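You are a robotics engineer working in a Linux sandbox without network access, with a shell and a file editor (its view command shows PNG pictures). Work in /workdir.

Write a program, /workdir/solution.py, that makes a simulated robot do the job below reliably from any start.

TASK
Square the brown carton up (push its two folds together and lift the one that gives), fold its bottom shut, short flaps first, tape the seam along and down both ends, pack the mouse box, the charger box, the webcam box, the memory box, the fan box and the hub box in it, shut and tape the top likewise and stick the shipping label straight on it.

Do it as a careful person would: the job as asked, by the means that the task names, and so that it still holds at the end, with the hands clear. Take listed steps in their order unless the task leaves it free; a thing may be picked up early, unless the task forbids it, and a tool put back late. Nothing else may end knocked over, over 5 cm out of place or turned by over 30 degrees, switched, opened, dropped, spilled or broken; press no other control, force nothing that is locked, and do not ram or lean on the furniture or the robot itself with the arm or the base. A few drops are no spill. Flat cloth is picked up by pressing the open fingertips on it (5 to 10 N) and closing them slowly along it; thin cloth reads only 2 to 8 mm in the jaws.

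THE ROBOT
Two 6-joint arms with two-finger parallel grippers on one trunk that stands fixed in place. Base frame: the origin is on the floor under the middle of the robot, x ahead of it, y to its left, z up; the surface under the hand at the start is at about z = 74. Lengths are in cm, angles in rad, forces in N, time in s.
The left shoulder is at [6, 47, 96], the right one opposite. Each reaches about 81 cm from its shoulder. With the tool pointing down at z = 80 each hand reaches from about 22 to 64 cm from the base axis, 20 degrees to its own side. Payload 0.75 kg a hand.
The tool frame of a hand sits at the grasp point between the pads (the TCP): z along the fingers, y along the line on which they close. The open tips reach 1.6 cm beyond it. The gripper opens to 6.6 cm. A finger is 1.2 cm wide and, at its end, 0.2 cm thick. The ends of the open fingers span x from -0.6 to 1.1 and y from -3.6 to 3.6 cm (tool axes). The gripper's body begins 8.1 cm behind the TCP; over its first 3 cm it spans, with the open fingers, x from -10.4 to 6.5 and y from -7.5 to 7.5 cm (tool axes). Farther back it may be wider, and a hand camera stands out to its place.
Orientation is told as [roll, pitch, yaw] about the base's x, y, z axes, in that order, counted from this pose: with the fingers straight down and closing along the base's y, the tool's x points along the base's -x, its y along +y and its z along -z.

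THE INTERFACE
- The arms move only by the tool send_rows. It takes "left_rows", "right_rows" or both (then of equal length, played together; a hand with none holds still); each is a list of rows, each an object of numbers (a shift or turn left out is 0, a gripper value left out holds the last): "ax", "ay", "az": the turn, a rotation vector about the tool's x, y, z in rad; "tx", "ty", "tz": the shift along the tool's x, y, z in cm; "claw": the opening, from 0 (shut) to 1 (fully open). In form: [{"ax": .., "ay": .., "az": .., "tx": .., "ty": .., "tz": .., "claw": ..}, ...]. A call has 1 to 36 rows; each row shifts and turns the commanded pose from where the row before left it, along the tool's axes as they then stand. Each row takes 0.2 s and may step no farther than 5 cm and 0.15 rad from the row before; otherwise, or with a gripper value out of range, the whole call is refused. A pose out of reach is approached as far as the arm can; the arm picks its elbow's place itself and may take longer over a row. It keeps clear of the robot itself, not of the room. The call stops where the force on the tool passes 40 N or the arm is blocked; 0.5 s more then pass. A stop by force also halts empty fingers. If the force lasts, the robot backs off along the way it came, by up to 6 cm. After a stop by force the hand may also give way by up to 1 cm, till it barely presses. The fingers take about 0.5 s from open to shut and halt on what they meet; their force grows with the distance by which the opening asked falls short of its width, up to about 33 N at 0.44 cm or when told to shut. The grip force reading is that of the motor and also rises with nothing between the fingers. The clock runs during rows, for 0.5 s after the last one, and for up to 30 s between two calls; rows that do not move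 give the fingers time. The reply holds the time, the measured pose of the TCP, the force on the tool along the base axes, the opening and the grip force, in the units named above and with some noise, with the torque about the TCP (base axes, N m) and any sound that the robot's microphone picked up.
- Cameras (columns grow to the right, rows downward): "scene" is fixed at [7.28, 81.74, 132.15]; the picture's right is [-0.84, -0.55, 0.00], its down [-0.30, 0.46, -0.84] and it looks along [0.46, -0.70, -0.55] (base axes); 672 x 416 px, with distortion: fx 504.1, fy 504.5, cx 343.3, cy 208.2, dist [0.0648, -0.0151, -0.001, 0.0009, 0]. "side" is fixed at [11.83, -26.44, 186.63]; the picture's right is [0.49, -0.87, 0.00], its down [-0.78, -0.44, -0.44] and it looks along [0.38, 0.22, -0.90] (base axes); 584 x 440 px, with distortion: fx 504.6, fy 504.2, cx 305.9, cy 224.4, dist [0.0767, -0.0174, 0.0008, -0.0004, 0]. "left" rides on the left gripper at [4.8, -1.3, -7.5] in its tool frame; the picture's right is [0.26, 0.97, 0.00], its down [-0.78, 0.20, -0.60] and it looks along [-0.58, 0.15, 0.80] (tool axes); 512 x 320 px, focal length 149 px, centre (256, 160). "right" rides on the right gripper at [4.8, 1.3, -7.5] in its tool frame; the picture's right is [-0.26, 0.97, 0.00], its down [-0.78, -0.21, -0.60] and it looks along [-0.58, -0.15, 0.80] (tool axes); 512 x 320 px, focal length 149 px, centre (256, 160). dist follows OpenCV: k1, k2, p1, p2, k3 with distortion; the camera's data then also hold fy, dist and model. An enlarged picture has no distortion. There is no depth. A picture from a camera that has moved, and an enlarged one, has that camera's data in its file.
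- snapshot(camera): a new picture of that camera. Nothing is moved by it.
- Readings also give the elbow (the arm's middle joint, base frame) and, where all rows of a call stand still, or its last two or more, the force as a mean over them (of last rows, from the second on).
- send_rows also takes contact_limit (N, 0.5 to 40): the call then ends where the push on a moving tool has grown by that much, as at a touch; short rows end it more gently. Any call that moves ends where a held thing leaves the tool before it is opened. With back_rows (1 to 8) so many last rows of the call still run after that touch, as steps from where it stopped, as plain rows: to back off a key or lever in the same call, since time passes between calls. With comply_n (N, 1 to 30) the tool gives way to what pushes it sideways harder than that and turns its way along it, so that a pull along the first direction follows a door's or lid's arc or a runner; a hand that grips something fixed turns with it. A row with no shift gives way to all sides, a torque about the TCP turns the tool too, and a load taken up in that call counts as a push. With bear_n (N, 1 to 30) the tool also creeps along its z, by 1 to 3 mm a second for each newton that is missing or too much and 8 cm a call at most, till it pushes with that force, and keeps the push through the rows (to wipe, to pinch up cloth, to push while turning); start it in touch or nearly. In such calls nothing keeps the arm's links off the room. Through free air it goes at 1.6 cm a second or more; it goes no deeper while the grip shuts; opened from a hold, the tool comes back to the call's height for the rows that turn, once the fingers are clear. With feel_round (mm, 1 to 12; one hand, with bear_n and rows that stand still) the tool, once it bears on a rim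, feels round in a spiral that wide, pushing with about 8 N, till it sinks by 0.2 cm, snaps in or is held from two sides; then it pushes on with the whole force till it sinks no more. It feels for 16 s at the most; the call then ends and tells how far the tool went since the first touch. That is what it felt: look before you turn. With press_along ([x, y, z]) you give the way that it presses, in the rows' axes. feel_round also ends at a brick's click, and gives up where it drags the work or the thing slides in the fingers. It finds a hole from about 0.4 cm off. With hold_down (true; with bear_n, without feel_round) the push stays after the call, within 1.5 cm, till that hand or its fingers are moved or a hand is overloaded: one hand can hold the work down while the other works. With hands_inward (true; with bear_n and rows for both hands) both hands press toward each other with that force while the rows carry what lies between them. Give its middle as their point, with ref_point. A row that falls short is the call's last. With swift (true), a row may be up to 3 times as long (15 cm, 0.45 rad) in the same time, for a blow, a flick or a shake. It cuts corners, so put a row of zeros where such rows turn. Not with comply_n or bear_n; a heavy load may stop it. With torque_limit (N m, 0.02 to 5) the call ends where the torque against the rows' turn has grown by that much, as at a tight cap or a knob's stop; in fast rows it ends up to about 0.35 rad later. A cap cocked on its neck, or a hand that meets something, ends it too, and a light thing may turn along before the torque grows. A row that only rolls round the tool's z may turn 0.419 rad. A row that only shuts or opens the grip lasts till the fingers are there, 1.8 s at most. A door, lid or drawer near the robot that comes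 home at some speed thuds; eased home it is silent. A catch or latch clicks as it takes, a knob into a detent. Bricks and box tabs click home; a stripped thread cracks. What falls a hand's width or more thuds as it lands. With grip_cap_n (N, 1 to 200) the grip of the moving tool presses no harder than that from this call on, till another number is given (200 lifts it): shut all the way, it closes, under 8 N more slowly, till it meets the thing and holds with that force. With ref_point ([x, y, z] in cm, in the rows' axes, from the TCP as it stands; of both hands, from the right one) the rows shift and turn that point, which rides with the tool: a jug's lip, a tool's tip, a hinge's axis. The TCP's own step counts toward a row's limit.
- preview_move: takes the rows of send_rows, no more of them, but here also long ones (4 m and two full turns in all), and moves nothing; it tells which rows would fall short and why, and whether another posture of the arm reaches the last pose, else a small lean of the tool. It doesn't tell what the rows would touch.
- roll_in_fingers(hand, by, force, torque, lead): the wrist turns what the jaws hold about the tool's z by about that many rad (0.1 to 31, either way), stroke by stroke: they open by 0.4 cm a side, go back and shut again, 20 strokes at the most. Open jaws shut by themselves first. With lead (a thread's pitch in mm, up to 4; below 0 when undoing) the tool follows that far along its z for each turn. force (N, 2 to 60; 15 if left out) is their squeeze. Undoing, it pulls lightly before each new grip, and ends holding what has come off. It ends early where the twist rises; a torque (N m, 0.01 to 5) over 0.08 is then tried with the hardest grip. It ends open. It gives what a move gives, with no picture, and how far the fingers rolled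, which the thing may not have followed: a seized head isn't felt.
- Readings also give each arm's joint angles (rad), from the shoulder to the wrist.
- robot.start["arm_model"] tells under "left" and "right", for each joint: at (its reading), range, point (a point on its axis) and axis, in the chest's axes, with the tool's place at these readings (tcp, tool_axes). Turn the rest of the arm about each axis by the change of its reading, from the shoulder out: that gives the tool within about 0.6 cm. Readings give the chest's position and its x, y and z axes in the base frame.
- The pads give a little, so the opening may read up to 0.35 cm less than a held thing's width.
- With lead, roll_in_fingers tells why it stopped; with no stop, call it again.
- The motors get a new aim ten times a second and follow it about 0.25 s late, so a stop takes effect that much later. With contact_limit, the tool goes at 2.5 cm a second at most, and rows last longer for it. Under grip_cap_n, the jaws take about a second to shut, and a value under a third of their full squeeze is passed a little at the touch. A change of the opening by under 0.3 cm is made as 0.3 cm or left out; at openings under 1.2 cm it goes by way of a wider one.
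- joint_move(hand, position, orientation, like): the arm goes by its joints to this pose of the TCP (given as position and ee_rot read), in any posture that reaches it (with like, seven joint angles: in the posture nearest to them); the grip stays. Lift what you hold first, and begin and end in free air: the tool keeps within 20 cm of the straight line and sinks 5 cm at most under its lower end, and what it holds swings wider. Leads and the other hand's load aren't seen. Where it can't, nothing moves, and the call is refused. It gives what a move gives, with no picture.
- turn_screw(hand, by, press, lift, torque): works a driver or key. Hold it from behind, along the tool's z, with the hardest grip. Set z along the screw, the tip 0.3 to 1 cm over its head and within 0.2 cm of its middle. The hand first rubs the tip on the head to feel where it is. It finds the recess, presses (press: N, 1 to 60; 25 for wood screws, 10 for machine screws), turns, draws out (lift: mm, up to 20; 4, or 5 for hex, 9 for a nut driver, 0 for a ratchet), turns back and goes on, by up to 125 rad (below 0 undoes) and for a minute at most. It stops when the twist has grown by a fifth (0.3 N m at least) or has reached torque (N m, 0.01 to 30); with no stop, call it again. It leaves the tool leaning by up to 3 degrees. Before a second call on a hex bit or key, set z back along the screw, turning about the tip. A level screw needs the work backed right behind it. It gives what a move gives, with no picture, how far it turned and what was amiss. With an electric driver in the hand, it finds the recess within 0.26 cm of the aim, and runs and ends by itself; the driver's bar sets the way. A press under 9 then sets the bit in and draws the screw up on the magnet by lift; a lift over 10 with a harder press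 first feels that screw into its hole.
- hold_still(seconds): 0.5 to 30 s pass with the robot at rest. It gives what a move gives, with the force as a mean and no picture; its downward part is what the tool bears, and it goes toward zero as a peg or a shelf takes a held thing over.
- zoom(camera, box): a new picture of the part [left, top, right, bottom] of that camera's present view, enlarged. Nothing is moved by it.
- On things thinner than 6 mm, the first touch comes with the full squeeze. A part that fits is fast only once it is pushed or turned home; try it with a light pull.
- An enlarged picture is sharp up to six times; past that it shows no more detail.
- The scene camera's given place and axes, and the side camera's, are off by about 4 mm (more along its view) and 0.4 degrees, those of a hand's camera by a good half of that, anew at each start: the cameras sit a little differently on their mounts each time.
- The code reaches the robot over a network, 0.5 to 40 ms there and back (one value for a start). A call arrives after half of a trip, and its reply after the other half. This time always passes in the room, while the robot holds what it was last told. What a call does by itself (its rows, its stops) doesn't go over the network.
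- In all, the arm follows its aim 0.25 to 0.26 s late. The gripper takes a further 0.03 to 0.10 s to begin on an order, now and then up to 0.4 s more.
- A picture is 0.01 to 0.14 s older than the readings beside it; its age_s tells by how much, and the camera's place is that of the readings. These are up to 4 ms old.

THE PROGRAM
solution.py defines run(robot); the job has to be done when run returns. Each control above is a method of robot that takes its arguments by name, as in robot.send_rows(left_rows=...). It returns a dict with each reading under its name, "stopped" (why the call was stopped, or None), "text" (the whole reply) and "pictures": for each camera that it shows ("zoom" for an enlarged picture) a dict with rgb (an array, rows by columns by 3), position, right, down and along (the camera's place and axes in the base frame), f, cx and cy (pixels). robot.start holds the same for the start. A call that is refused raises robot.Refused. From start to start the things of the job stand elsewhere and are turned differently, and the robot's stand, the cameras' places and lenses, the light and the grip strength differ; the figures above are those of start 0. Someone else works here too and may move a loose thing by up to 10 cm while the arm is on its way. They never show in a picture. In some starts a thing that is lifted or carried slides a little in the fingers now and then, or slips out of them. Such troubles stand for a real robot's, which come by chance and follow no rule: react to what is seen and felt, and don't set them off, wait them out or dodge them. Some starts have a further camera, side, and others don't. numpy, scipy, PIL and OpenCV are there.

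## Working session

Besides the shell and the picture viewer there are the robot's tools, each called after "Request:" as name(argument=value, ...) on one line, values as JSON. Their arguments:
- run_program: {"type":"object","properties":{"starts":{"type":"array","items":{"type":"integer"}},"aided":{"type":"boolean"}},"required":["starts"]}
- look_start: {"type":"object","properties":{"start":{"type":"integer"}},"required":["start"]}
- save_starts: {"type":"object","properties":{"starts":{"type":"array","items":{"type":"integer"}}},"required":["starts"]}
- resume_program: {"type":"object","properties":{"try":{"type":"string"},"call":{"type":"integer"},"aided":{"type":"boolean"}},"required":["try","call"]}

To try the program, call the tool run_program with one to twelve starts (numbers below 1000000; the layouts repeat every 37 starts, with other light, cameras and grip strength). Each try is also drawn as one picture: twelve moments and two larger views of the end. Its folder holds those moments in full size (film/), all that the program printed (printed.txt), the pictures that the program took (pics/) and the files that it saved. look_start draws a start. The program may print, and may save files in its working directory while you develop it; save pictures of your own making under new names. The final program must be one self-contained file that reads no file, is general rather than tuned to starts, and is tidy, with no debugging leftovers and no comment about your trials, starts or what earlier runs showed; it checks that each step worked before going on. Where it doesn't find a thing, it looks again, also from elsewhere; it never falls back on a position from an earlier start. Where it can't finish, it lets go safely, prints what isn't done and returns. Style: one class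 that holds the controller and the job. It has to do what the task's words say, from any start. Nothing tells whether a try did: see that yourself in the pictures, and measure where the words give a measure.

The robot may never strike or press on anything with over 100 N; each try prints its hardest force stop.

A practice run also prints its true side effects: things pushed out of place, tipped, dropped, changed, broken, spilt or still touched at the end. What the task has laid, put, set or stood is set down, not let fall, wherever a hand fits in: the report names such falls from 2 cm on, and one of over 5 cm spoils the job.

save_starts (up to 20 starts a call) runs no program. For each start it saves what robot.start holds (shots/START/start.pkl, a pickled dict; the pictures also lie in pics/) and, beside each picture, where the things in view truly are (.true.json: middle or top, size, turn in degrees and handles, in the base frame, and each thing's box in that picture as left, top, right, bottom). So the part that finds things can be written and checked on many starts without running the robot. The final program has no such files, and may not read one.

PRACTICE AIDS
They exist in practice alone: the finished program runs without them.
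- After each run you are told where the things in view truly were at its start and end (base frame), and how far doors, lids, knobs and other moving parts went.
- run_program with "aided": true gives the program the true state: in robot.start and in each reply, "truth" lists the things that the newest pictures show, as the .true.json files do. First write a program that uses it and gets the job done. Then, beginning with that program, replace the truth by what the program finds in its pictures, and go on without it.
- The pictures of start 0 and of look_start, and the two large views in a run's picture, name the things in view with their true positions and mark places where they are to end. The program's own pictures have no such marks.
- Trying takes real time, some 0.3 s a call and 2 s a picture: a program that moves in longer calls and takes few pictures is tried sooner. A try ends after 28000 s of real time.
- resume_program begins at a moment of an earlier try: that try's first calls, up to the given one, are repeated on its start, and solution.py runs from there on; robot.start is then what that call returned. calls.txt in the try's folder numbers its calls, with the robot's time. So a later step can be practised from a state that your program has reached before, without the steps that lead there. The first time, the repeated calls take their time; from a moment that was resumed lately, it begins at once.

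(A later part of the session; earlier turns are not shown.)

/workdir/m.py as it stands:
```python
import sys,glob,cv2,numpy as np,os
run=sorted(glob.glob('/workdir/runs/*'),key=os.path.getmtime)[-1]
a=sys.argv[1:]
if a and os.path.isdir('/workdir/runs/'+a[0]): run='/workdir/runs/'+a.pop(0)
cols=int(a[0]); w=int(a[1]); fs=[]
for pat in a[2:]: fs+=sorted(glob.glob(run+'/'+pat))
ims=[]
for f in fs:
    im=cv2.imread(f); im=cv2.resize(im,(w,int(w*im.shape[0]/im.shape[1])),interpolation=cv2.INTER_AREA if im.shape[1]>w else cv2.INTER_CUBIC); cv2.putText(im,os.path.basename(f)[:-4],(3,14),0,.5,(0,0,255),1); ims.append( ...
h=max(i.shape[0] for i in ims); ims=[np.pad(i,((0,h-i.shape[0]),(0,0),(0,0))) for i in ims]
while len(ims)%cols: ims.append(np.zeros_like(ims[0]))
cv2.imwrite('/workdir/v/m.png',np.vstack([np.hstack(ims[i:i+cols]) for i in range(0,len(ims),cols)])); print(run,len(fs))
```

```bash
cd /workdir && cat /tmp/c.sh; cat sl sm; ls runs/086_start6 | head -150 | tr '\n' ' '; ./sl 086_start6 8 v | cut -c1-220; ./sl 086_start6 9 v | cut -c1-220 | head -50
```

```text
c () 
{ 
    ./sl $1 $2 v | awk -v a=$3 -v b=$4 '{n=($1=="."?$2:$1)+0} n>=a&&n<=b' | sed -E 's/ [a-z_<>]+:[0-9]+ [a-z_<>]+:[0-9]+$//' | cut -c1-${5:-170}
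}
#!/bin/bash
# ./sl RUN STEP [v]: log of one step
d=$(ls -d /workdir/runs/$1* | head -1)
awk -v s="$2" '/^STEP/{on=($2==s)} on' $d/log.txt | { [ -n "$3" ] && cat || grep -v "^    \."; } | sed -E 's/ +/ /g; s/\[ /[/g; s/ \]/]/g' | cut -c1-${W:-210}
#!/bin/bash
# summary of all starts of the newest (or given) run
R=${1:-$(ls -t /workdir/runs | head -1 | cut -d_ -f1)}
for d in $(ls -d /workdir/runs/${R}_* | sort -t_ -k2.6n); do echo "== $(basename $d): $(grep STEP $d/log.txt | tail -1 | cut -c1-60) | $(tail -1 $d/log.txt | cut -c1-60)"; grep -E "ERROR|STOPPED|REFUSED|MISS|NOTHING|Traceback|Error:|out of reach" $d/log.txt | grep -v ABORT | cut -c1-${W:-230} | head -${N:-6}; done
calls.txt e416.pkl e470.pkl e527.pkl f0056_webcam.jpg f0056_webcam.pkl f0060_webcam.jpg f0060_webcam.pkl f0071_webcam.jpg f0071_webcam.pkl f0075_charger.jpg f0075_charger.pkl f0079_charger.jpg f0079_charger.pkl f0090_charger.jpg f0090_charger.pkl f0094_hub.jpg f0094_hub.pkl f0099_hub.jpg f0099_hub.pkl f0110_hub.jpg f0110_hub.pkl f0116_carton.jpg f0116_carton.pkl f0124_carton.jpg f0124_carton.pkl f0130_carton.jpg f0130_carton.pkl f0142_carton.jpg f0142_carton.pkl f0146_carton.jpg f0146_carton.pkl f0157_carton.jpg f0157_carton.pkl f0162_carton.jpg f0162_carton.pkl f0172_carton.jpg f0172_carton.pkl f0176_carton.jpg f0176_carton.pkl f0189_carton.jpg f0189_carton.pkl f0196_carton.jpg f0196_carton.pkl f0209_carton.jpg f0209_carton.pkl f0217_carton.jpg f0217_carton.pkl f0223_carton.jpg f0223_carton.pkl f0232_carton.jpg f0232_carton.pkl f0236_gun.jpg f0236_gun.pkl f0240_gun.jpg f0240_gun.pkl f0247_held.jpg f0247_held.pkl f0249_carton.jpg f0249_carton.pkl f0258_held.jpg f0258_held.pkl f0264_held.jpg f0264_held.pkl f0282_held.jpg f0282_held.pkl f0288_held.jpg f0288_held.pkl f0295_held.jpg f0295_held.pkl f0302_gun.jpg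 f0302_gun.pkl f0304_carton.jpg f0304_carton.pkl f0312_tape.jpg f0318_carton.jpg f0318_carton.pkl f0338_carton.jpg f0338_carton.pkl f0344_carton.jpg f0344_carton.pkl f0354_carton.jpg f0354_carton.pkl f0357_hub.jpg f0357_hub.pkl f0361_hub.jpg f0361_hub.pkl f0365_hub.jpg f0365_hub.pkl f0370_hub.jpg f0370_hub.pkl f0377_carton.jpg f0377_carton.pkl f0381_held.jpg f0381_held.pkl f0390_hub.jpg f0390_hub.pkl f0393_fan.jpg f0393_fan.pkl f0397_fan.jpg f0397_fan.pkl f0402_fan.jpg f0402_fan.pkl f0409_carton.jpg f0409_carton.pkl f0413_held.jpg f0413_held.pkl f0425_fan.jpg f0425_fan.pkl f0432_carton.jpg f0432_carton.pkl f0434_gun.jpg f0434_gun.pkl f0436_feeder.jpg f0436_feeder.pkl f0438_mouse.jpg f0438_mouse.pkl f0440_webcam.jpg f0440_webcam.pkl f0442_memory.jpg f0442_memory.pkl f0444_fan.jpg f0444_fan.pkl f0446_charger.jpg f0446_charger.pkl f0448_fan.jpg f0448_fan.pkl f0452_fan.jpg f0452_fan.pkl f0456_fan.jpg f0456_fan.pkl f0463_carton.jpg f0463_carton.pkl f0467_held.jpg f0467_held.pkl f0479_fan.jpg f0479_fan.pkl f0486_carton.jpg f0486_carton.pkl f0488_gun.jpg f0488_gun.pkl f0490_feeder.jpg f0490_feeder.pkl f0492_mouse.jpg f0492_mouse.pkl f0494_webcam.jpg f0494_webcam.pkl f0496_memory.jpg f0496_memory.pkl f0498_fan.jpg STEP 8 pack the hub box call 354 t 582 real 420
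 . 355 t587 r [28.6 -54.9 106.5] lag[-0. -0.1 -0.] F[5. -2. 3.] w0.00 travel:1034 park:1047 pack:1337
 357 spot hub hub [49.21 59.19 75.2] yaw -68.2 q0.99 c0.57 moved 0.0 | err [0.41 -0.21 0.] -0.2 tilt 0 | pack:1338
 . 358 t592 l [48.5 61.2 83.9] lag[0.1 0. 0.2] F[-5. -1. 2.] w5.40 travel:1034 approach:1043 hover:1125
 361 spot hub hub [49.95 57.26 75.2] yaw -68.4 q0.95 c0.29 moved 2.1 | err [1.15 -2.14 0.] -0.4 tilt 0 | hover:1126 close_in:1134 take_box:1282
 . 362 t593 l [49.3 59.2 84.] lag[0.1 -0.1 0.3] F[-6. -1. -0.] w5.40 travel:1034 approach:1043 hover:1125
 365 spot hub hub [49.95 57.22 75.2] yaw -68.7 q0.98 c0.28 moved 0.0 | err [1.15 -2.18 0.] -0.7 tilt 0 | hover:1126 close_in:1134 take_box:1282
 . 366 t594 l [49.2 59.2 79.9] lag[0. -0.1 0.2] F[2. 1. 1.] w5.40 close_in:1135 take_box:1282 pack:1342
 . 367 t595 l [49.1 59.2 79.5] lag[-0. -0. -0.2] F[1. 0. 2.] w5.40 settle:942 close_in:1136 take_box:1282
 370 spot hub hub [49.93 57.28 75.2] yaw -68.8 q0.98 c0.30 moved 0.1 | err [1.13 -2.12 0.] -0.8 tilt 0 | close_in:1137 take_box:1282 pack:1342
 . 371 t596 l [49.1 59.2 76.7] lag[-0.1 -0. -0.] F[1. -0. 2.] w5.40 take_box:1285 pack:1342
 . 372 t598 l [49.2 59.3 76.7] lag[0. -0. -0.] F[0. -0. 3.] w3.48 grip:914 take_box:1288 pack:1342
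 . 373 t599 l [49.3 59.2 83.7] lag[0.1 -0. 0.] F[-0. -1. -3.] w3.48 take_box:1296 pack:1342
 . 374 t606 l [40.3 26. 93.2] lag[0.1 -0.2 0.2] F[6. -4. -1.] w3.48 travel:1034 approach:1043 pack:1347
 377 spot carton crate [37.75 7.23 79.2] yaw -0.1 [0. 0. 0. -87. -90.] q0.98 c0.48 moved 0.0 | err [0.33 -0.12 0.] -0.1 bab=90 bat=-87 baw=90 frb=90 leb=90 let=0 lew=90 rit=0 | pack:1348
 . 378 t608 l [42.7 8.3 93.4] lag[0. -0.1 0.4] F[-4. 6. 0.] w3.48 pack:1349
 381 gauge hub slid [-0.31 -0.01 0.43] [0. -3.3 -0.3] w 3.48 | err [-0.06 1.32 1.16] 0.9 tilt 26 | pack:1350
 . 382 t610 l [43.1 8.6 82.] lag[0.3 -0. 0.4] F[1. -2. 2.] w3.48 pack:1356
 . 383 t611 l [42.8 8.6 81.4] lag[-0. -0. -0.2] F[1. -1. 0.] w3.48 settle:942 pack:1357
 . 384 t612 l [42.8 8.7 81.5] lag[0. 0.1 -0.1] F[-0. 1. -3.] w3.48 settle:942 pack:1357
 . 385 t614 l [43. 8.7 78.5] lag[0.1 0.1 0.9] F[-3. 4. 17.] w3.48 pack:1358
 . 386 t615 l [42.7 8.9 77.3] lag[-0.1 0.2 -0.3] F[-1. 1. 5.] w4.41 grip:914 release:922 pack:1361
 . 387 t617 l [42.8 8.7 92.6] lag[-0.1 0. -0.4] F[0. -0. -2.] w4.38 pack:1363
 390 spot hub hub [43.04 9. 76.] yaw 83.0 q1.00 c0.29 moved 1.8 | err [0.24 -0.3 0.1] -6.0 tilt 0 | check_packed:1370 pack:1364
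 . 391 t619 l [40.2 26.2 93.1] lag[-0. -0. 0.1] F[4. -4. -2.] w4.38 pack:1366
STEP 9 pack the fan box call 391 t 619 real 443
 393 spot fan fan [36.71 49.05 75.2] yaw -61.3 q1.00 c0.54 moved 0.1 | err [0.31 -0.15 0.] -0.3 tilt 0 | pack:1338
 . 394 t626 l [37.2 47.9 83.8] lag[-0.1 -0.1 0.1] F[-0. 0. 1.] w6.60 travel:1034 approach:1043 hover:1125
 397 spot fan fan [36.75 49.04 75.2] yaw -61.3 q0.96 c0.53 moved 0.0 | err [0.35 -0.16 0.] -0.3 tilt 0 | hover:1126 close_in:1134 take_box:1282
 . 398 t627 l [37.6 47.9 80.] lag[0.2 -0. 0.3] F[1. 0. 2.] w6.60 close_in:1135 take_box:1282 pack:1342
 . 399 t628 l [37.3 48. 79.6] lag[-0. 0.1 -0.1] F[2. -0. 3.] w6.60 settle:942 close_in:1136 take_box:1282
 402 spot fan fan [36.72 49.01 75.2] yaw -62.1 q0.97 c0.57 moved 0.0 | err [0.32 -0.19 0.] -1.1 tilt 0 | close_in:1137 take_box:1282 pack:1342
 . 403 t630 l [37.3 48. 76.7] lag[-0.1 0.1 0.] F[1. -1. 3.] w6.60 take_box:1285 pack:1342
 . 404 t631 l [37.2 48. 76.6] lag[-0.2 0.1 -0.1] F[0. 0. 2.] w5.19 grip:914 take_box:1288 pack:1342
 . 405 t632 l [37.6 47.8 83.8] lag[0.2 -0.1 0.1] F[-1. 0. -4.] w5.19 take_box:1296 pack:1342
 . 406 t639 l [41. 26.1 93.3] lag[0.3 -0.1 0.3] F[1. 1. -3.] w5.19 travel:1034 approach:1043 pack:1347
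 409 spot carton crate [37.67 7.26 79.2] yaw -1.1 [0. 0. 0. -87. -90.] q0.97 c0.50 moved 0.1 | err [0.31 -0.19 0.] -0.1 bab=90 bat=-87 baw=90 frb=90 leb=90 let=0 lew=90 rit=0 riw=90 | pack:1348
 . 410 t642 l [43.5 4.5 93.3] lag[0.1 -0. 0.3] F[-4. 6. -1.] w5.19 pack:1349
 413 gauge fan slid [-0.52 -0.01 -0.45] [0.2 -0.4 -0.2] w 5.19 | err [0.54 -0.73 -0.33] -0.1 tilt 25 | pack:1350
 . 414 t644 l [43.5 4.8 83.1] lag[0.3 -0. 0.3] F[1. -1. 2.] w5.19 pack:1356
 . 415 t644 l [43.1 4.8 82.7] lag[-0.1 -0.1 -0.1] F[4. -6. -2.] w5.19 settle:942 pack:1357
 . 416 t646 l [43.5 4.5 80.4] lag[0.3 -0.3 1.6] F[-6. 6. 21.] w5.19 pack:1358
ERROR 9 416 RuntimeError('the fan box does not go down into the carton') ['pack:1360']
RECOVER 416
 . 417 t653 l [59.7 59.2 84.3] lag[0.2 -0.1 0.3] F[-10. -2. -1.] w5.19 travel:1034 approach:1043 set_box_down:1308
 . 418 t654 l [59.6 59.3 79.3] lag[0.2 -0.1 0.3] F[2. 0. 2.] w5.19 set_box_down:1309 recover:1872 recover:2007
 . 419 t655 l [59.4 59.5 79.] lag[-0.1 0.2 -0.] F[2. -0. 2.] w5.19 settle:942 set_box_down:1310 recover:1872
 . 420 t656 l [59.4 59.5 77.] lag[-0.1 0.2 -0.1] F[2. 0. 5.] w5.19 set_box_down:1311 recover:1872 recover:2007
 . 421 t658 l [59.1 59.6 76.8] lag[-0.3 0.2 -0.3] F[2. 1. 1.] w6.60 grip:914 release:922 set_box_down:1312
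 . 422 t659 l [59.3 59.5 83.8] lag[-0.1 0.1 -0.3] F[-0. -0. -3.] w6.60 set_box_down:1314 recover:1872 recover:2007
 425 spot fan fan [58.41 58.98 75.2] yaw 30.5 q0.99 c0.71 moved 0.6 | err [0.31 -0.22 0.] 0.5 tilt 0 | set_box_down:1315 recover:1872 recover:2007
 . 426 t661 r [28.2 -54.9 106.6] lag[-0.4 -0.1 0.1] F[0. 0. -0.] w2.01 grip:914 release:922 recover:1874
 . 427 t662 r [28.5 -54.7 114.5] lag[-0.1 -0.1 -0.] F[-4. 1. -5.] w2.01 back_off:1862 recover:1875 recover:2007
 . 428 t664 r [28.4 -54.4 122.4] lag[-0.1 -0. -0.1] F[-4. 1. -6.] w2.01 back_off:1862 recover:1876 recover:2007
 . 429 t670 l [29.2 53.2 106.6] lag[0.1 -0.1 0.2] F[5. 1. 2.] w6.60 travel:1034 park:1047 recover:1877
 . 430 t672 r [28.7 -54.8 106.5] lag[0.1 -0. -0.] F[4. -1. 2.] w2.01 travel:1034 park:1047 recover:1877
 432 spot carton crate [37.39 7.54 79.2] yaw -1.2 [-1. 1. -1. -87. -90.] q0.97 c0.64 moved 0.4 | err [0.4 -0.11 0.] -0.2 bat=-87 | recover:1879 recover:2007 <genexpr>:1894
 434 spot gun gun [45.36 -22.6 76.9] yaw -0.7 q0.98 c0.56 moved 0.0 | | recover:1879 recover:2007 <genexpr>:1894
 436 spot feeder feeder [53.75 -37.8 81.5] yaw -0.0 q0.87 c0.73 moved 0.0 | err [0.25 -0.3 0.] -0.0 | recover:1879 recover:2007 <genexpr>:1894
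 438 spot mouse mouse [50.19 50.37 75.9] yaw 12.8 q1.00 c0.84 moved 0.0 | err [0.39 -0.23 0.] -0.2 tilt 0 | recover:1879 recover:2007 <genexpr>:1894
 440 spot webcam webcam [32.58 57.1 76.3] yaw 120.3 q1.00 c0.79 moved 0.0 | err [0.38 -0.2 0.] 0.3 tilt 0 | recover:1879 recover:2007 <genexpr>:1894
 442 spot memory memory [64.35 41.94 75.] yaw 16.6 q1.00 c0.77 moved 0.1 | err [0.35 -0.26 0.] -0.4 tilt 0 | recover:1879 recover:2007 <genexpr>:1894
 444 spot fan fan [58.43 58.98 75.2] yaw 30.7 q0.99 c0.73 moved 0.0 | err [0.33 -0.22 0.] 0.7 tilt 0 | recover:1879 recover:2007 <genexpr>:1894
 446 spot charger charger [41.35 58.64 75.7] yaw 119.9 q1.00 c0.58 moved 0.0 | err [0.35 -0.26 0.] -0.1 tilt 0 | recover:1879 recover:2007 <genexpr>:1894
STEP 9 pack the fan box call 446 t 672 real 480
 448 spot fan fan [58.44 58.97 75.2] yaw 30.7 q1.00 c0.73 moved 0.0 | err [0.34 -0.23 0.] 0.7 tilt 0 | pack:1338
 . 449 t679 l [59.7 59.6 83.9] lag[0.2 -0.1 0.2] F[-9. -2. 1.] w6.60 travel:1034 approach:1043 hover:1125
 452 spot fan fan [58.45 58.97 75.2] yaw 30.8 q0.99 c0.70 moved 0.0 | err [0.35 -0.23 0.] 0.8 tilt 0 | hover:1126 close_in:1134 take_box:1282
 . 453 t680 l [59.7 59.6 79.8] lag[0.1 -0. 0.1] F[2. 1. 2.] w6.60 close_in:1135 take_box:1282 pack:1342
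 456 spot fan fan [58.43 58.97 75.2] yaw 30.3 q0.99 c0.76 moved 0.0 | err [0.33 -0.23 0.] 0.3 tilt 0 | close_in:1137 take_box:1282 pack:1342
 . 457 t682 l [59.6 59.6 76.8] lag[0.1 -0.1 0.1] F[2. 1. 2.] w6.60 take_box:1285 pack:1342
 . 458 t683 l [59.5 59.6 76.7] lag[-0. 0. -0.] F[-0. 0. 5.] w5.19 grip:914 take_box:1288 pack:1342
 . 459 t684 l [59.7 59.6 83.8] lag[0.2 -0.1 0.1] F[-1. -1. -3.] w5.19 take_box:1296 pack:1342
 . 460 t688 l [40.9 26.3 93.3] lag[0.2 -0.2 0.3] F[5. -3. -0.] w5.19 travel:1034 approach:1043 pack:1347
 463 spot carton crate [37.41 7.54 79.2] yaw -1.2 [-1. 1. -1. -87. -90.] q0.98 c0.47 moved 0.0 | err [0.41 -0.11 0.] -0.2 bab=90 bat=-87 baw=90 frb=90 leb=90 let=0 lew=90 rit=0 riw=90 | pack:1348
```

```bash
cd /workdir && python3 m.py 086_start6 1 1500 f0357_hub.jpg f0361_hub.jpg f0370_hub.jpg f0381_held.jpg f0390_hub.jpg; cat p/c_see.py
```

```text
/workdir/runs/086_start6 5
# ---------------------------------------------------------------- seeing

def view_of(camera, picture, joints, hidden):
    """A picture without distortion, with the solids that may hide things in it."""
    u, _, vt = np.linalg.svd(np.column_stack([picture['right'], picture['down'], picture['along']]))
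    return SimpleNamespace(camera=camera, joints=joints, rgb=picture['rgb'], told=(vec(*picture['position']), u @ vt),
                           focal=picture['f'], middle=vec(picture['cx'], picture['cy']), hidden=hidden, pose=None,
                           size=vec(*picture['rgb'].shape[1::-1]), shades=np.log(picture['rgb'].astype('f4') + 30))


def camera_pose(view, error):
    """Where the camera truly stood, given the error of its arm or of its mount."""
    if view.joints is None:
        return view.told[0] + error[:3], turn(error[3:]) @ view.told[1]
    place, axes = compose(inverse(forward(view.camera, view.joints)[0]), view.told)
    return compose(forward(view.camera, view.joints, error)[0], (place + error[12:15], turn(error[15:]) @ axes))


def project(view, points):
    local = (points - view.pose[0]) @ view.pose[1]
    return local[..., :2] / np.maximum(local[..., 2:], 1e-3) * view.focal + view.middle


def within(view, pixels):
    return ((pixels > 1) & (pixels < view.size - 2)).all(-1)


def in_sight(view, points, solids=NOTHING):
    return within(view, project(view, points)) & ~crossed(view.pose[0], points, np.vstack([view.hidden, solids]))


def sample(image, pixels, outside=0):
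    flat = pixels.reshape(-1, pixels.shape[-2], 2).clip(-999, 9999).astype('f4')
    values = cv2.remap(image, flat, None, cv2.INTER_LINEAR, borderValue=outside)
    return values.reshape(pixels.shape[:-1] + image.shape[2:])


def shadow(view, solids):
    """The pixels that the solids cover."""
    mask = np.zeros(view.rgb.shape[:2], 'u1')
    for ends in corners(solids[distances(view.pose[0][None], solids)[:, 0] > .5]):
        points = np.linspace(*ends[BOX_EDGES.T], 12).reshape(-1, 3)
        points = points[(points - view.pose[0]) @ view.pose[1][:, 2] > 1]
        if len(points) > 2:
            cv2.fillConvexPoly(mask, cv2.convexHull(project(view, points).astype('i4')), 1)
    return mask > 0


def between(values, low, high, soft):
    return np.clip(np.minimum(values - low, high - values) / soft + .5, 0, 1)


# Ranges of hue, saturation and brightness, in a picture that is balanced so that the table looks like WOOD.
WOOD = vec(.5, .41, .325)
ANY_HUE = -99, 299
COLOURS = {'hub': [(ANY_HUE, (-1, .5), (-1, .29)), (ANY_HUE, (-1, .17), (0, .45))], 'white': [(ANY_HUE, (-1, .19), (.42, 9))],
           'fan': [((-30, 14), (.3, 2), (.2, 9))], 'memory': [((80, 175), (.16, 2), (.1, 9))],
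           'webcam': [((40, 70), (.5, 2), (.3, 9))], 'mouse': [((190, 255), (.2, 2), (.15, 9))],
           'card': [((32, 62), (.22, .62), (.2, 9))], 'gun': [((-30, 14), (.35, 2), (.2, 9)), ((10, 44), (.56, 2), (.2, 9))]}
COLOUR_OF = {'charger': 'white', 'feeder': 'white', 'label': 'white', 'lying': 'card', 'tube': 'card', 'crate': 'card'}


def balanced(view):
    """The picture's hue, saturation and brightness."""
    hsv = cv2.cvtColor(cv2.GaussianBlur(view.rgb.astype('f4'), (0, 0), 1.2) * (WOOD / view.wood).astype('f4'), cv2.COLOR_RGB2HSV)
    return wrap(hsv[..., 0] - 90, 360) + 90, hsv[..., 1], hsv[..., 2]


def evidence(view, item, others):
    """For each pixel: from -1 to 1, whether it has the thing's colour, and whether it is in sight."""
    channels = balanced(view)
    like = np.max([np.prod([between(c, *r, soft) for c, r, soft in zip(channels, ranges, (4, .1, .1))], 0)
                   for ranges in COLOURS[COLOUR_OF.get(item.kind, item.kind)]], 0)
    eye, points = view.pose[0], lattice(solids_of(item), 4)
    in_line, in_front = (crossings(eye, points, others, reach).any(1) for reach in (9, 1 - 1 / norm(points - eye)))
    sight = ~shadow(view, view.hidden)
    return np.dstack([np.where(shadow(view, others[in_front | ~in_line]), -.5, 2 * like - 1) * sight, sight]).astype('f4')


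def grid(middle, half_x, half_y, step):
    x, y = (np.arange(-(half // step), half // step + 1) * step for half in (half_x, half_y))
    return middle + np.dstack(np.meshgrid(x, y)) @ np.eye(3)[:2]


def spots(item, views, images, half_x, half_y):
    """The places round the thing's own where there is a patch of its colour and size."""
    painted = placed(shape(item.kind, item.angles)[2], item.pose)
    ends = corners(painted).reshape(-1, 3)
    middle, size = ends.mean(0), np.sqrt(np.ptp(ends[:, :2], axis=0).prod()) / 2.5
    points = grid(middle, half_x + size, half_y + size, 1.)
    colour, sight = np.sum([sample(image, project(view, points)) for view, image in zip(views, images)], 0).transpose(2, 0, 1)
    colour = (colour - .3) / (sight + .3)
    patch = cv2.morphologyEx(colour, cv2.MORPH_TOPHAT, np.ones((int(2.2 * size) * 2 + 1,) * 2, 'u1'))
    patch = cv2.GaussianBlur(patch, (0, 0), size * .7)
    peaks = np.flatnonzero((patch == cv2.dilate(patch, np.ones((7, 7), 'u1'))) & (patch > .2 * patch.max()))
    return item.pose[0] - middle + points.reshape(-1, 3)[peaks[np.argsort(-patch.flat[peaks])[:16]]]


def search(item, views, images, radius, turns):
    """The thing, shifted and turned on the level to where its outline best fits its colour."""
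    _, edges, painted = shape(item.kind, item.angles)
    edges = edges[::max(1, len(edges) // 120)]
    shifts = grid(0 * UP, radius, radius, max(.5, radius / 8)).reshape(-1, 3)
    score, seen = np.zeros((2, len(turns), len(shifts)))
    for view, image in zip(views, images):
        for i, angle in enumerate(turns):
            pose = item.pose[0], turn(UP * angle) @ item.pose[1]
            ends = edges @ pose[1].T + pose[0]
            aside = max(.55, radius / 8) * unit(np.cross(ends[:, 1] - ends[:, 0], ends[:, 0] - view.pose[0]))
            points = np.vstack([ends.mean(1) + aside, ends.mean(1) - aside])
            inside = crossed(view.pose[0], points, placed(painted, pose), 9)
            rim = np.tile(inside[:len(ends)] != inside[len(ends):], 2)
            if rim.any():
                values = sample(image, project(view, points[rim] + shifts[:, None]))
                score[i] += values[..., 0] @ (2. * inside[rim] - 1) / rim.sum()
                seen[i] += values[..., 1].mean(1)
    score /= seen + .3
    i, j = np.unravel_index(score.argmax(), score.shape)
    return thing(item.kind, item.pose[0] + shifts[j], 0, item.angles, turn(UP * turns[i]) @ item.pose[1]), score[i, j]


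def world_edges(item):
    return shape(item.kind, item.angles)[1] @ item.pose[1].T + item.pose[0]


def edge_marks(view, ends, solids, reach):
    """Across each edge that is in sight: where, in cm from it, the picture has edges, and how clear they are."""
    eye = view.pose[0]
    probes = np.linspace(ends[:, 0], ends[:, 1], 7, axis=1)[:, 1:-1]
    pixels = project(view, probes)
    scale = view.focal / np.maximum((ends.mean(1) - eye) @ view.pose[1][:, 2], 1)
    along = (pixels[:, -1] - pixels[:, 0])
    index = np.flatnonzero(within(view, pixels).all(1) & (norm(along) > np.maximum(2.5, .3 * scale)))
    points = probes[index, ::2].reshape(-1, 3)
    covered = crossed(eye, points, grown(solids, -np.minimum(.04, solids[:, 1] / 2)), 1 - .1 / norm(points - eye))
    index = index[~(covered | crossed(eye, points, view.hidden)).reshape(-1, 3).any(1)]
    if not len(index):
        return None
    normal, scale = unit(along[index]) @ [[0, 1], [-1, 0]], scale[index]
    step = np.maximum(reach / 14, .6 / scale)
    offsets = np.arange(-16, 17) * step[:, None]
    grid = pixels[index, :, None] + (normal * scale[:, None])[:, None, None] * offsets[:, None, :, None]
    profile = sample(view.shades, grid.clip(0, view.size - 1)).mean(1)
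    contrast = norm(profile[:, 2:] - profile[:, :-2])
    before, peak, after = contrast[:, :-2], contrast[:, 1:-1], contrast[:, 2:]
    fine = .5 * (after - before) / np.maximum(2 * peak - before - after, 1e-6)
    clear = ((peak > before) & (peak >= after)) * peak ** 2 / (peak ** 2 + .07 ** 2)
    return SimpleNamespace(view=view, index=index, pixels=project(view, ends[index].mean(1)), normal=normal / scale[:, None],
                           offsets=offsets[:, 2:-2] + fine.clip(-.5, .5) * step[:, None], clear=clear,
                           noise=np.hypot(.07, .5 / scale))


def edge_shifts(marks, ends):
    return np.concatenate([((project(m.view, ends[m.index].mean(1)) - m.pixels) * m.normal).sum(1) for m in marks])


def fit(item, views, others, freedom, reaches=(1., .5)):
    """The thing, moved within its freedom till its edges lie on those of the pictures.

    Its quality is the share of the edges in sight that were found, its doubt the uncertainty that is left.
    """
    free = np.flatnonzero(freedom)
    basis = np.diag(freedom)[free]
    moved, best = np.zeros(len(free)), item
    for reach in reaches:
        ends, solids = world_edges(best), np.vstack([solids_of(best), others])
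        marks = [m for m in (edge_marks(view, ends, solids, reach) for view in views) if m]
        if not marks:
            return SimpleNamespace(**{**vars(item), 'quality': 0., 'doubt': freedom + 9, 'marks': []})
        slopes = np.column_stack([edge_shifts(marks, world_edges(nudged(item, moved @ basis + 1e-3 * b))) / 1e-3 for b in basis])
        offsets, clear, noise = (np.concatenate([getattr(m, key) for m in marks]) for key in ('offsets', 'clear', 'noise'))
        step = np.zeros(len(free))
        for width in np.r_[np.geomspace(reach / 2.5, .04, 8), .04, .04]:
            spread = np.hypot(width, noise)
            chance = clear * np.exp(-.5 * ((offsets - (slopes @ step)[:, None]) / spread[:, None]) ** 2)
            total = chance.sum(1)
            target, weight = (chance * offsets).sum(1) / (total + 1e-9), total / (total + .15) / spread ** 2
            normal = slopes.T @ (slopes * weight[:, None]) + np.eye(len(free))
            step = np.linalg.solve(normal, slopes.T @ (weight * target) - moved)
        moved += step
        best = nudged(item, moved @ basis)
    best.quality = np.average(np.minimum(total / .6, 1), weights=1 / noise)
    best.doubt = np.zeros(len(freedom))
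    best.doubt[free] = freedom[free] * np.sqrt(np.diag(np.linalg.inv(normal)))
    best.marks = marks, target, weight
    return best


ON_TABLE = vec(2, 2, 0, 0, 0, .3)
ALL_ROUND = np.radians(np.arange(-180, 180, 12))
HALF_ROUND = np.radians(np.arange(-90, 90, 12))


def polished(match, views, others, freedom):
    """The best of the fits that begin a little off this one."""
    sizes = np.r_[[.8] * 3, [.09] * 3, [.2] * len(match.angles)]
    hops = [hop * times for hop in np.diag(sizes)[freedom > .05 * sizes] for times in ((1, -1, 2, -2) if hop[6:].any() else (1, -1))]
    for _ in range(3):
        if match.quality > .94:
            break
        other = max((fit(nudged(match, hop), views, others, freedom) for hop in hops), key=lambda other: other.quality)
        if other.quality < match.quality + .02:
            break
        match = other
    return match


def best_match(item, views, others, freedom, half=None):
    """The thing as the pictures show it, near its own place or, with a half size, in a field round that."""
    images = [evidence(view, item, others) for view in views]
    radius, little = 2.5 if item.kind in BOXES else 4, np.radians(np.arange(-16, 17, 4))

    def rated(match):
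        match.colour = search(match, views, images, 0, [0])[1]
        match.rating = match.quality + match.colour / 2
        return match.rating

    def guesses():
        if half is None:
            yield from (item, search(item, views, images, radius, little)[0])
        for place in () if half is None else spots(item, views, images, *half):
            near = [i for i, view in enumerate(views) if within(view, project(view, place))] or [0]
            some = [views[i] for i in near], [images[i] for i in near]
            guess = thing(item.kind, place, 0, item.angles, item.pose[1])
            guess = search(guess, *some, 2 * radius, ALL_ROUND if item.kind == 'gun' else HALF_ROUND)[0]
            yield search(guess, *some, radius, little)[0]

    matches = []
    for count, guess in enumerate(guesses(), 1):
        matches = sorted(matches + [fit(guess, views, others, freedom)], key=rated)[-1:]
        if count >= 3 and matches[0].rating > 1.1:
            break
    return max(matches + [polished(match, views, others, freedom) for match in matches], key=rated, default=None)


# ---------------------------------------------------------------- calibration

CALIBRATION_POSTURES = np.array([PARK, (-.18, .11, 2.12, 1.65, 1.09, 1.41), (1.04, .9, .57, -.32, 2.02, .35),
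                                 (.92, -.7, 2.8, -1.78, .63, -.44), (1.11, .8, .62, -.9, 1.55, -2.23),
                                 (.08, .31, 1.61, .48, 1.46, -1.15), (1.38, .47, 1.72, 1.66, -1.16, 1.22)])
ARM_SPREAD = np.r_[np.radians([1, 1, 1, 4, 3, 4]), .5, .5, .2, np.radians([.4] * 3), [.2] * 3, np.radians([.23] * 3)]
MOUNT_SPREAD = np.r_[[.4] * 3, np.radians([.4] * 3)]
SLOPE = mix(UP, AHEAD, np.radians(30))
FEATURE_PLANES = ((vec(70, 35, TABLE) + 36 * SLOPE, -SLOPE, (70, 38), 9), (vec(75, 60, 76), -AHEAD, (120, 55), 7))


def features(view, corner, down, size, scale):
    """Features of the picture as it falls on a plane: their places on it, rays, descriptors and sizes."""
    plane = np.array([-ACROSS, down]) / scale
    pixels = project(view, corner + np.dstack(np.meshgrid(*(np.arange(n * scale) for n in size))) @ plane)
    image = sample(cv2.cvtColor(view.rgb, cv2.COLOR_RGB2GRAY), pixels)
    sift = cv2.SIFT_create(1500, contrastThreshold=.02, enable_precise_upscale=True)
    mask = cv2.erode(within(view, pixels).astype('u1'), np.ones((9, 9), 'u1'))
    points = list({point.pt: point for point in sift.detect(image, mask)}.values())
    if len(points) < 6:
        return None
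    for point in points:
        point.angle = 0
    points, descriptors = sift.compute(image, points)
    places = corner + np.array([point.pt for point in points]) @ plane
    return (places, unit((places - view.pose[0]) @ view.pose[1]),
            np.sqrt(descriptors / descriptors.sum(1, keepdims=True)), np.log([point.size for point in points]))


def matched_rays(views):
    """Rays of two views that meet the same feature: rows of both views' numbers and both rays."""
    rows = []
    for plane in FEATURE_PLANES:
        found = [(i, f) for i, f in enumerate(features(view, *plane) for view in views) if f]
        for (i, a), (j, b) in itertools.combinations(found, 2):
            cost = 2 - 2 * a[2] @ b[2].T
            cost[(norm(a[0][:, None] - b[0]) > 10) | (np.abs(a[3][:, None] - b[3]) > .5)] = 9
            partner, two = cost.argmin(1), np.partition(cost, 1, axis=1)[:, :2]
            good = (cost.argmin(0)[partner] == np.arange(len(cost))) & (two[:, 0] < .6 * np.minimum(two[:, 1], .5))
            if good.sum() >= 6:
                rows.append(np.c_[np.tile([i, j], (good.sum(), 1)), a[1][good], b[1][partner[good]]])
    return np.vstack(rows) if rows else np.zeros((0, 8))


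def ray_misses(views, rays):
    """The angle by which the rays of each pair pass each other."""
    eyes, axes = (np.array(part) for part in zip(*(view.pose for view in views)))
    i, j = rays[:, :2].astype(int).T
    first, second = np.einsum('nij,nj->ni', axes[i], rays[:, 2:5]), np.einsum('nij,nj->ni', axes[j], rays[:, 5:])
    a, b = np.cross(eyes[j] - eyes[i], first), np.cross(eyes[j] - eyes[i], second)
    return (a * second).sum(1) / (np.hypot(norm(a), norm(b)) + 1e-3)


def adjust(views, errors, rays, widths, fitted=()):
    """The errors of arms and mounts that make the rays meet and the edges of things on the table fit."""
    spread = {c: ARM_SPREAD if c in HANDS else MOUNT_SPREAD for c in errors}
    bounds = np.cumsum([len(s) for s in spread.values()])
    state = np.concatenate([errors[c] / spread[c] for c in errors] + [np.zeros(3 * len(fitted))])
    edge_weight = [item.marks[2] / 2 for item in fitted]

    def misses(state):
        *parts, moves = np.split(state, bounds)
        errors.update({c: part * spread[c] for c, part in zip(errors, parts)})
        for view in views:
            view.pose = camera_pose(view, errors[view.camera])
        out = [ray_misses(views, rays)]
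        for item, (x, y, yaw) in zip(fitted, moves.reshape(-1, 3)):
            ends = world_edges(nudged(item, np.r_[x, y, 0, 0, 0, yaw / 5, 0 * item.angles]))
            out.append(edge_shifts(item.marks[0], ends) - item.marks[1])
        return np.concatenate(out)

    for width in widths:
        miss = misses(state)
        slopes = np.column_stack([(misses(state + 1e-4 * e) - miss) / 1e-4 for e in np.eye(len(state))])
        step = 0 * state
        for _ in range(5):
            rest = (miss + slopes @ step)[:len(rays)]
            weight = np.concatenate([1 / (1 + (rest / width) ** 2) ** 2 / (2 * width) ** 2] + edge_weight)
            step = -np.linalg.solve(slopes.T @ (slopes * weight[:, None]) + np.eye(len(state)), slopes.T @ (weight * miss) + state)
        state = state + step
    return (np.abs(misses(state)[:len(rays)]) < .004).sum()
```

View /workdir/v/m.png

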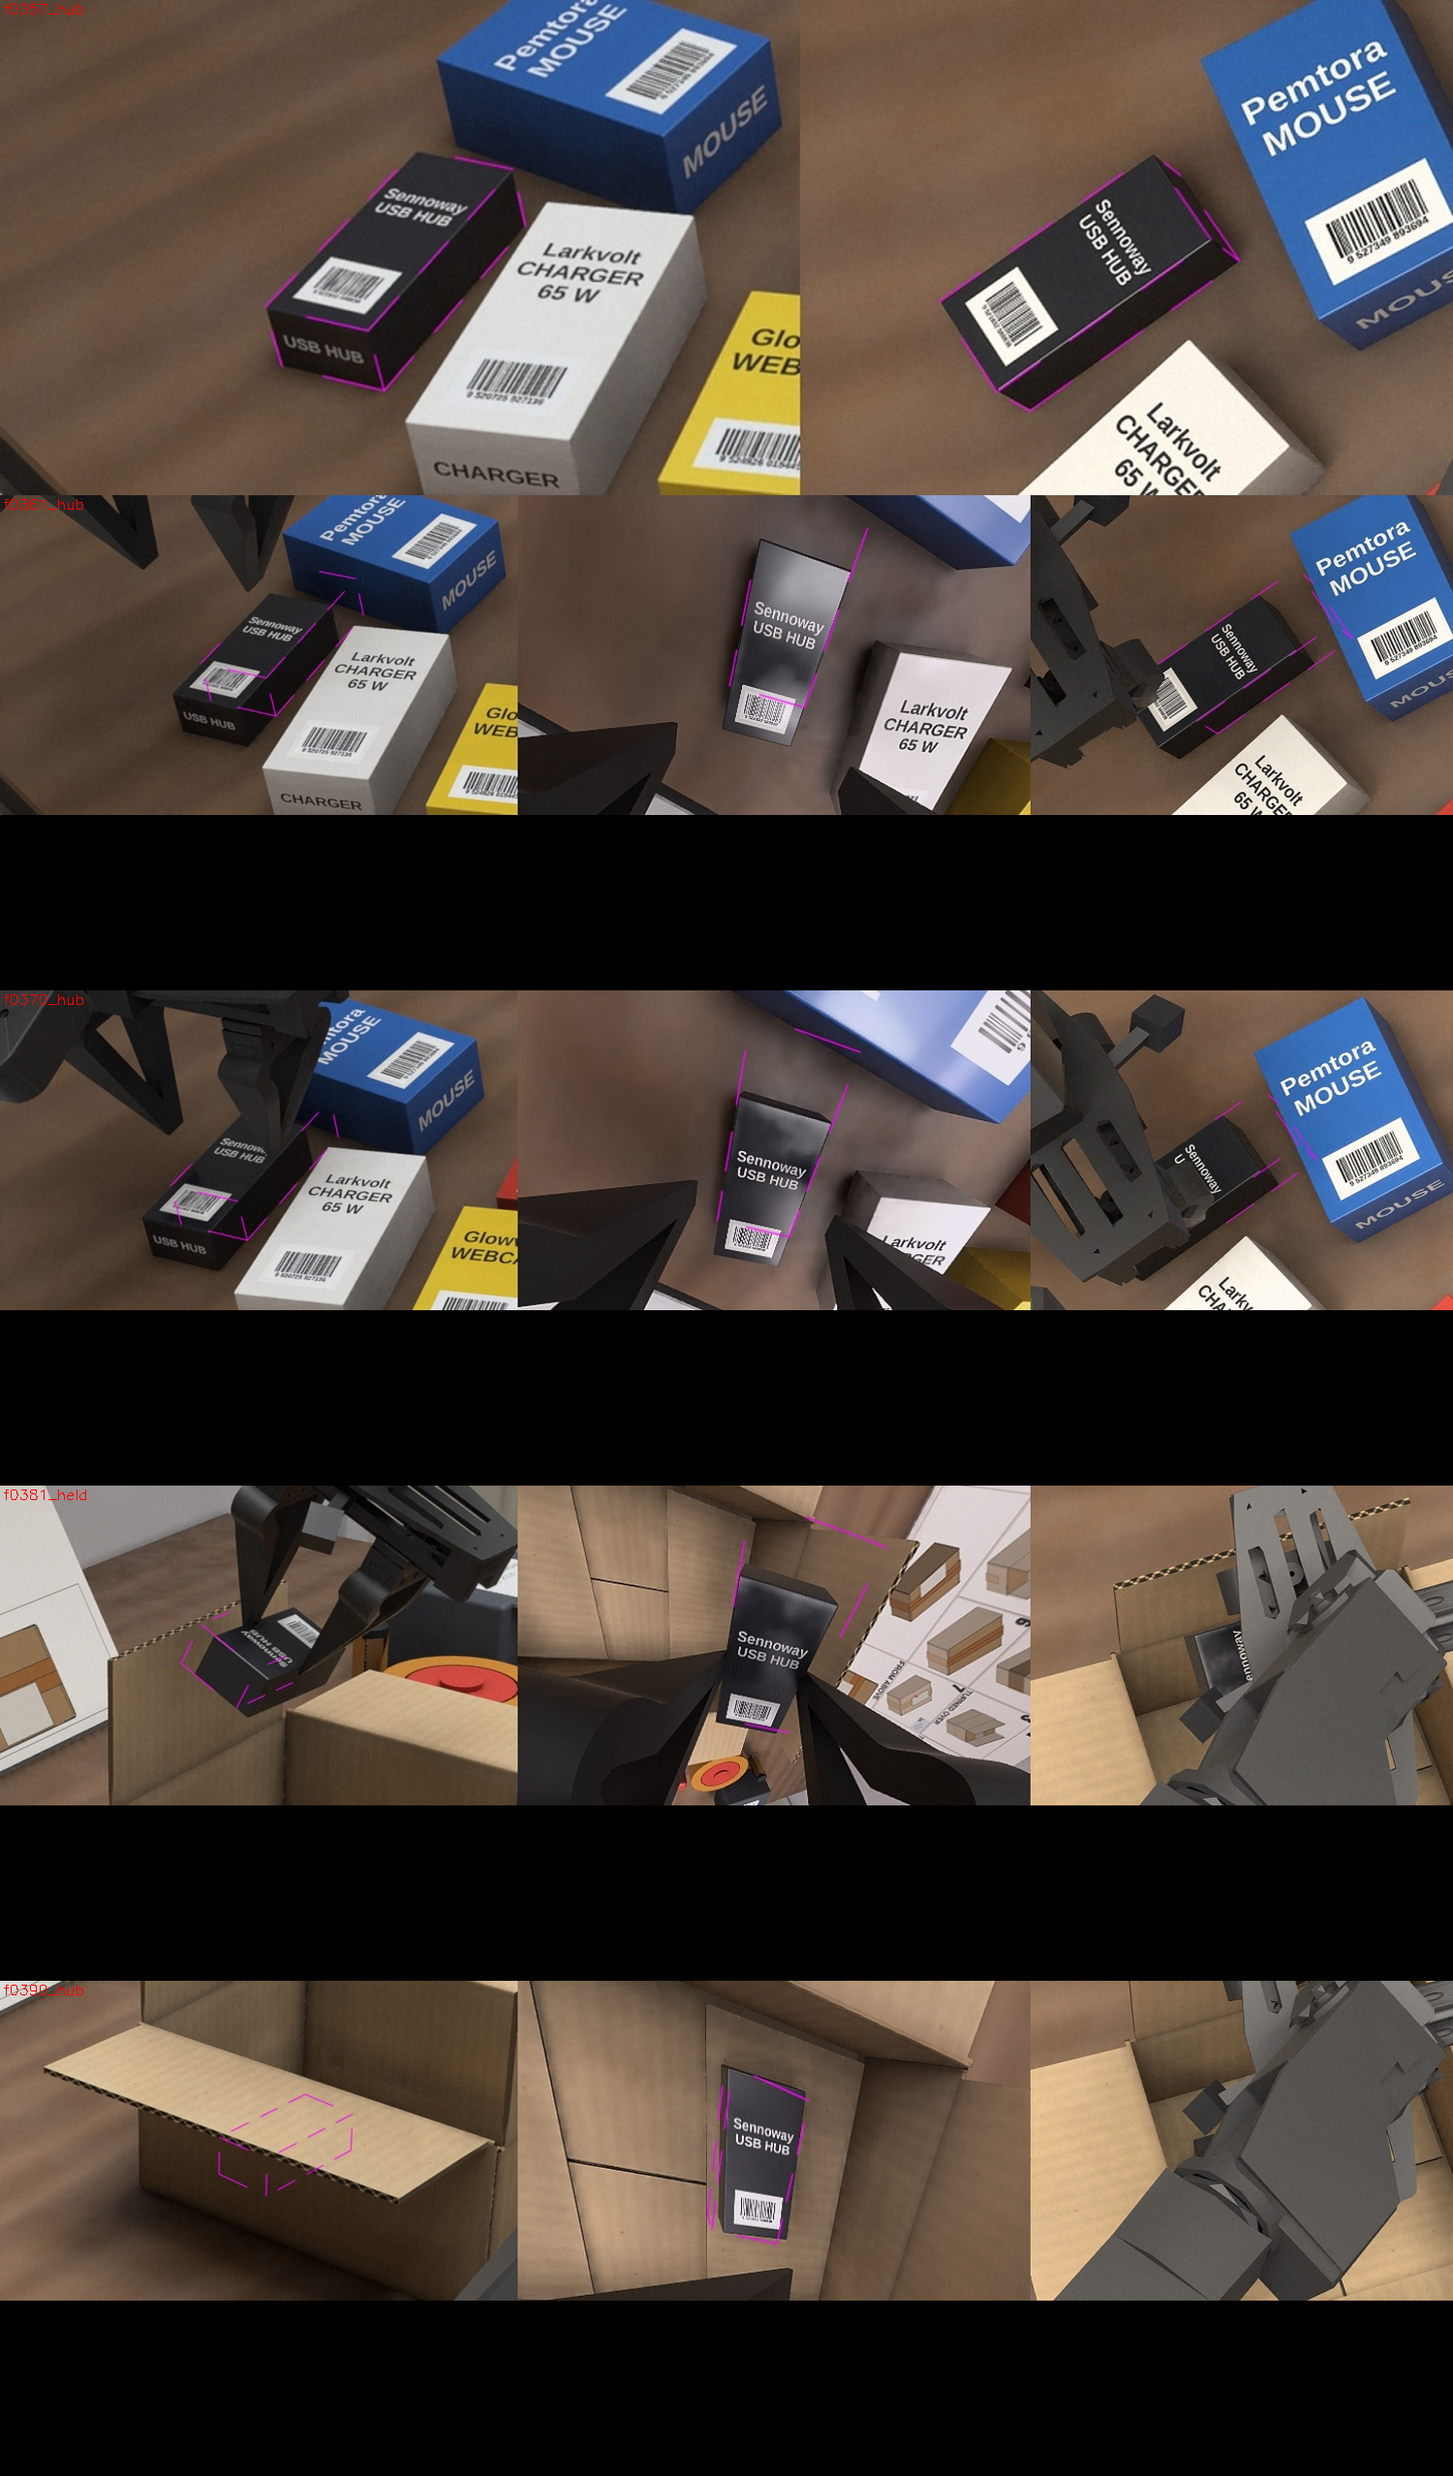

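```bash
cd /workdir && cat px x/vt.py; ls x
```

```text
#!/bin/bash
cd /workdir; f=$1; shift; PYTHONPATH=$PYTHONPATH:/workdir python3 x/$f.py "$@"
"""./px vt RUNGLOB PATTERN [shift]: replays saved spot calls"""
from off import *
def views_of(V):
    for v in V:
        v.rgb=cv2.imdecode(v.rgb,1); v.shades=np.log(v.rgb.astype('f4')+30)
    return V
def error(name,m,T):
    k={'gun':'red tape gun','feeder':'shipping label','label':'shipping label','carton':'brown carton'}.get(name,name+' box')
    if k not in T: return None
    t=T[k]; c=m.pose[0]; a=0
    if name=='carton':
        if m.kind!='lying': c=min([compose(m.pose,(s*HALF_WIDTH*mix(ACROSS,AHEAD,m.angles[0])+s*.15*ACROSS,np.eye(3)))[0] for s in (1,-1)],key=lambda c:norm(c-t['centre']))
        w=T.get('brown carton left wall'); a=abs(90-w['now'])-abs(np.degrees(m.angles[0])) if w else 0
    return norm((c-t['centre'])[:2]),np.degrees(wrap(heading(m.pose[1][:,0])-np.radians(t['yaw']),SQUARE)),a
def freedom_of(item,loose):
    axes=np.abs(item.pose[1].T); return np.r_[axes@ON_TABLE[:3],axes@ON_TABLE[3:],[.1*(i in loose) for i in range(len(item.angles))]]
if sys.argv[0].endswith('vt.py'):
    shift=float(sys.argv[3]) if len(sys.argv)>3 else 0; rng=np.random.default_rng(1); R=[]; t0=time.time()
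    for f in sorted(glob.glob(f'runs/{sys.argv[1]}/f*_{sys.argv[2]}.pkl')):
        if 'held' in f: continue
        name,item,V,a,others,T=pickle.load(open(f,'rb')); V=views_of(V); half,loose=(list(a)+[None,()][len(a):])[:2]
        if shift:
            if half is not None: continue
            item=thing(item.kind,item.pose[0]+shift*mix(AHEAD,ACROSS,rng.uniform(0,7)),0,item.angles,turn(UP*rng.uniform(-.5,.5))@item.pose[1])
        m=best_match(item,V,others,freedom_of(item,loose),half)
        e=error(name,m,T) if m else None
        if e is None: continue
        good=e[0]<.8 and abs(e[1])<3.5 and abs(e[2])<4; R.append((name in BOXES,good,m.quality,m.colour))
        if (good and (m.quality+m.colour<1.3)) or (not good and (m.quality+m.colour>.9 or not shift)): print(f[5:-4],'good' if good else 'BAD','q%.2f c%.2f'%(m.quality,m.colour),np.round(e,1),half or '')
    R=np.array(R); print(len(R),'good',R[:,1].sum(),'%.0fs'%(time.time()-t0))
c1.py
drag.py
e1.py
e2.py
e3.py
g0.py
g1.py
guns.py
hc.py
hub.py
i1.py
insp.py
lab.py
p1.py
pin.py
q4.py
tl.py
vt.py
```

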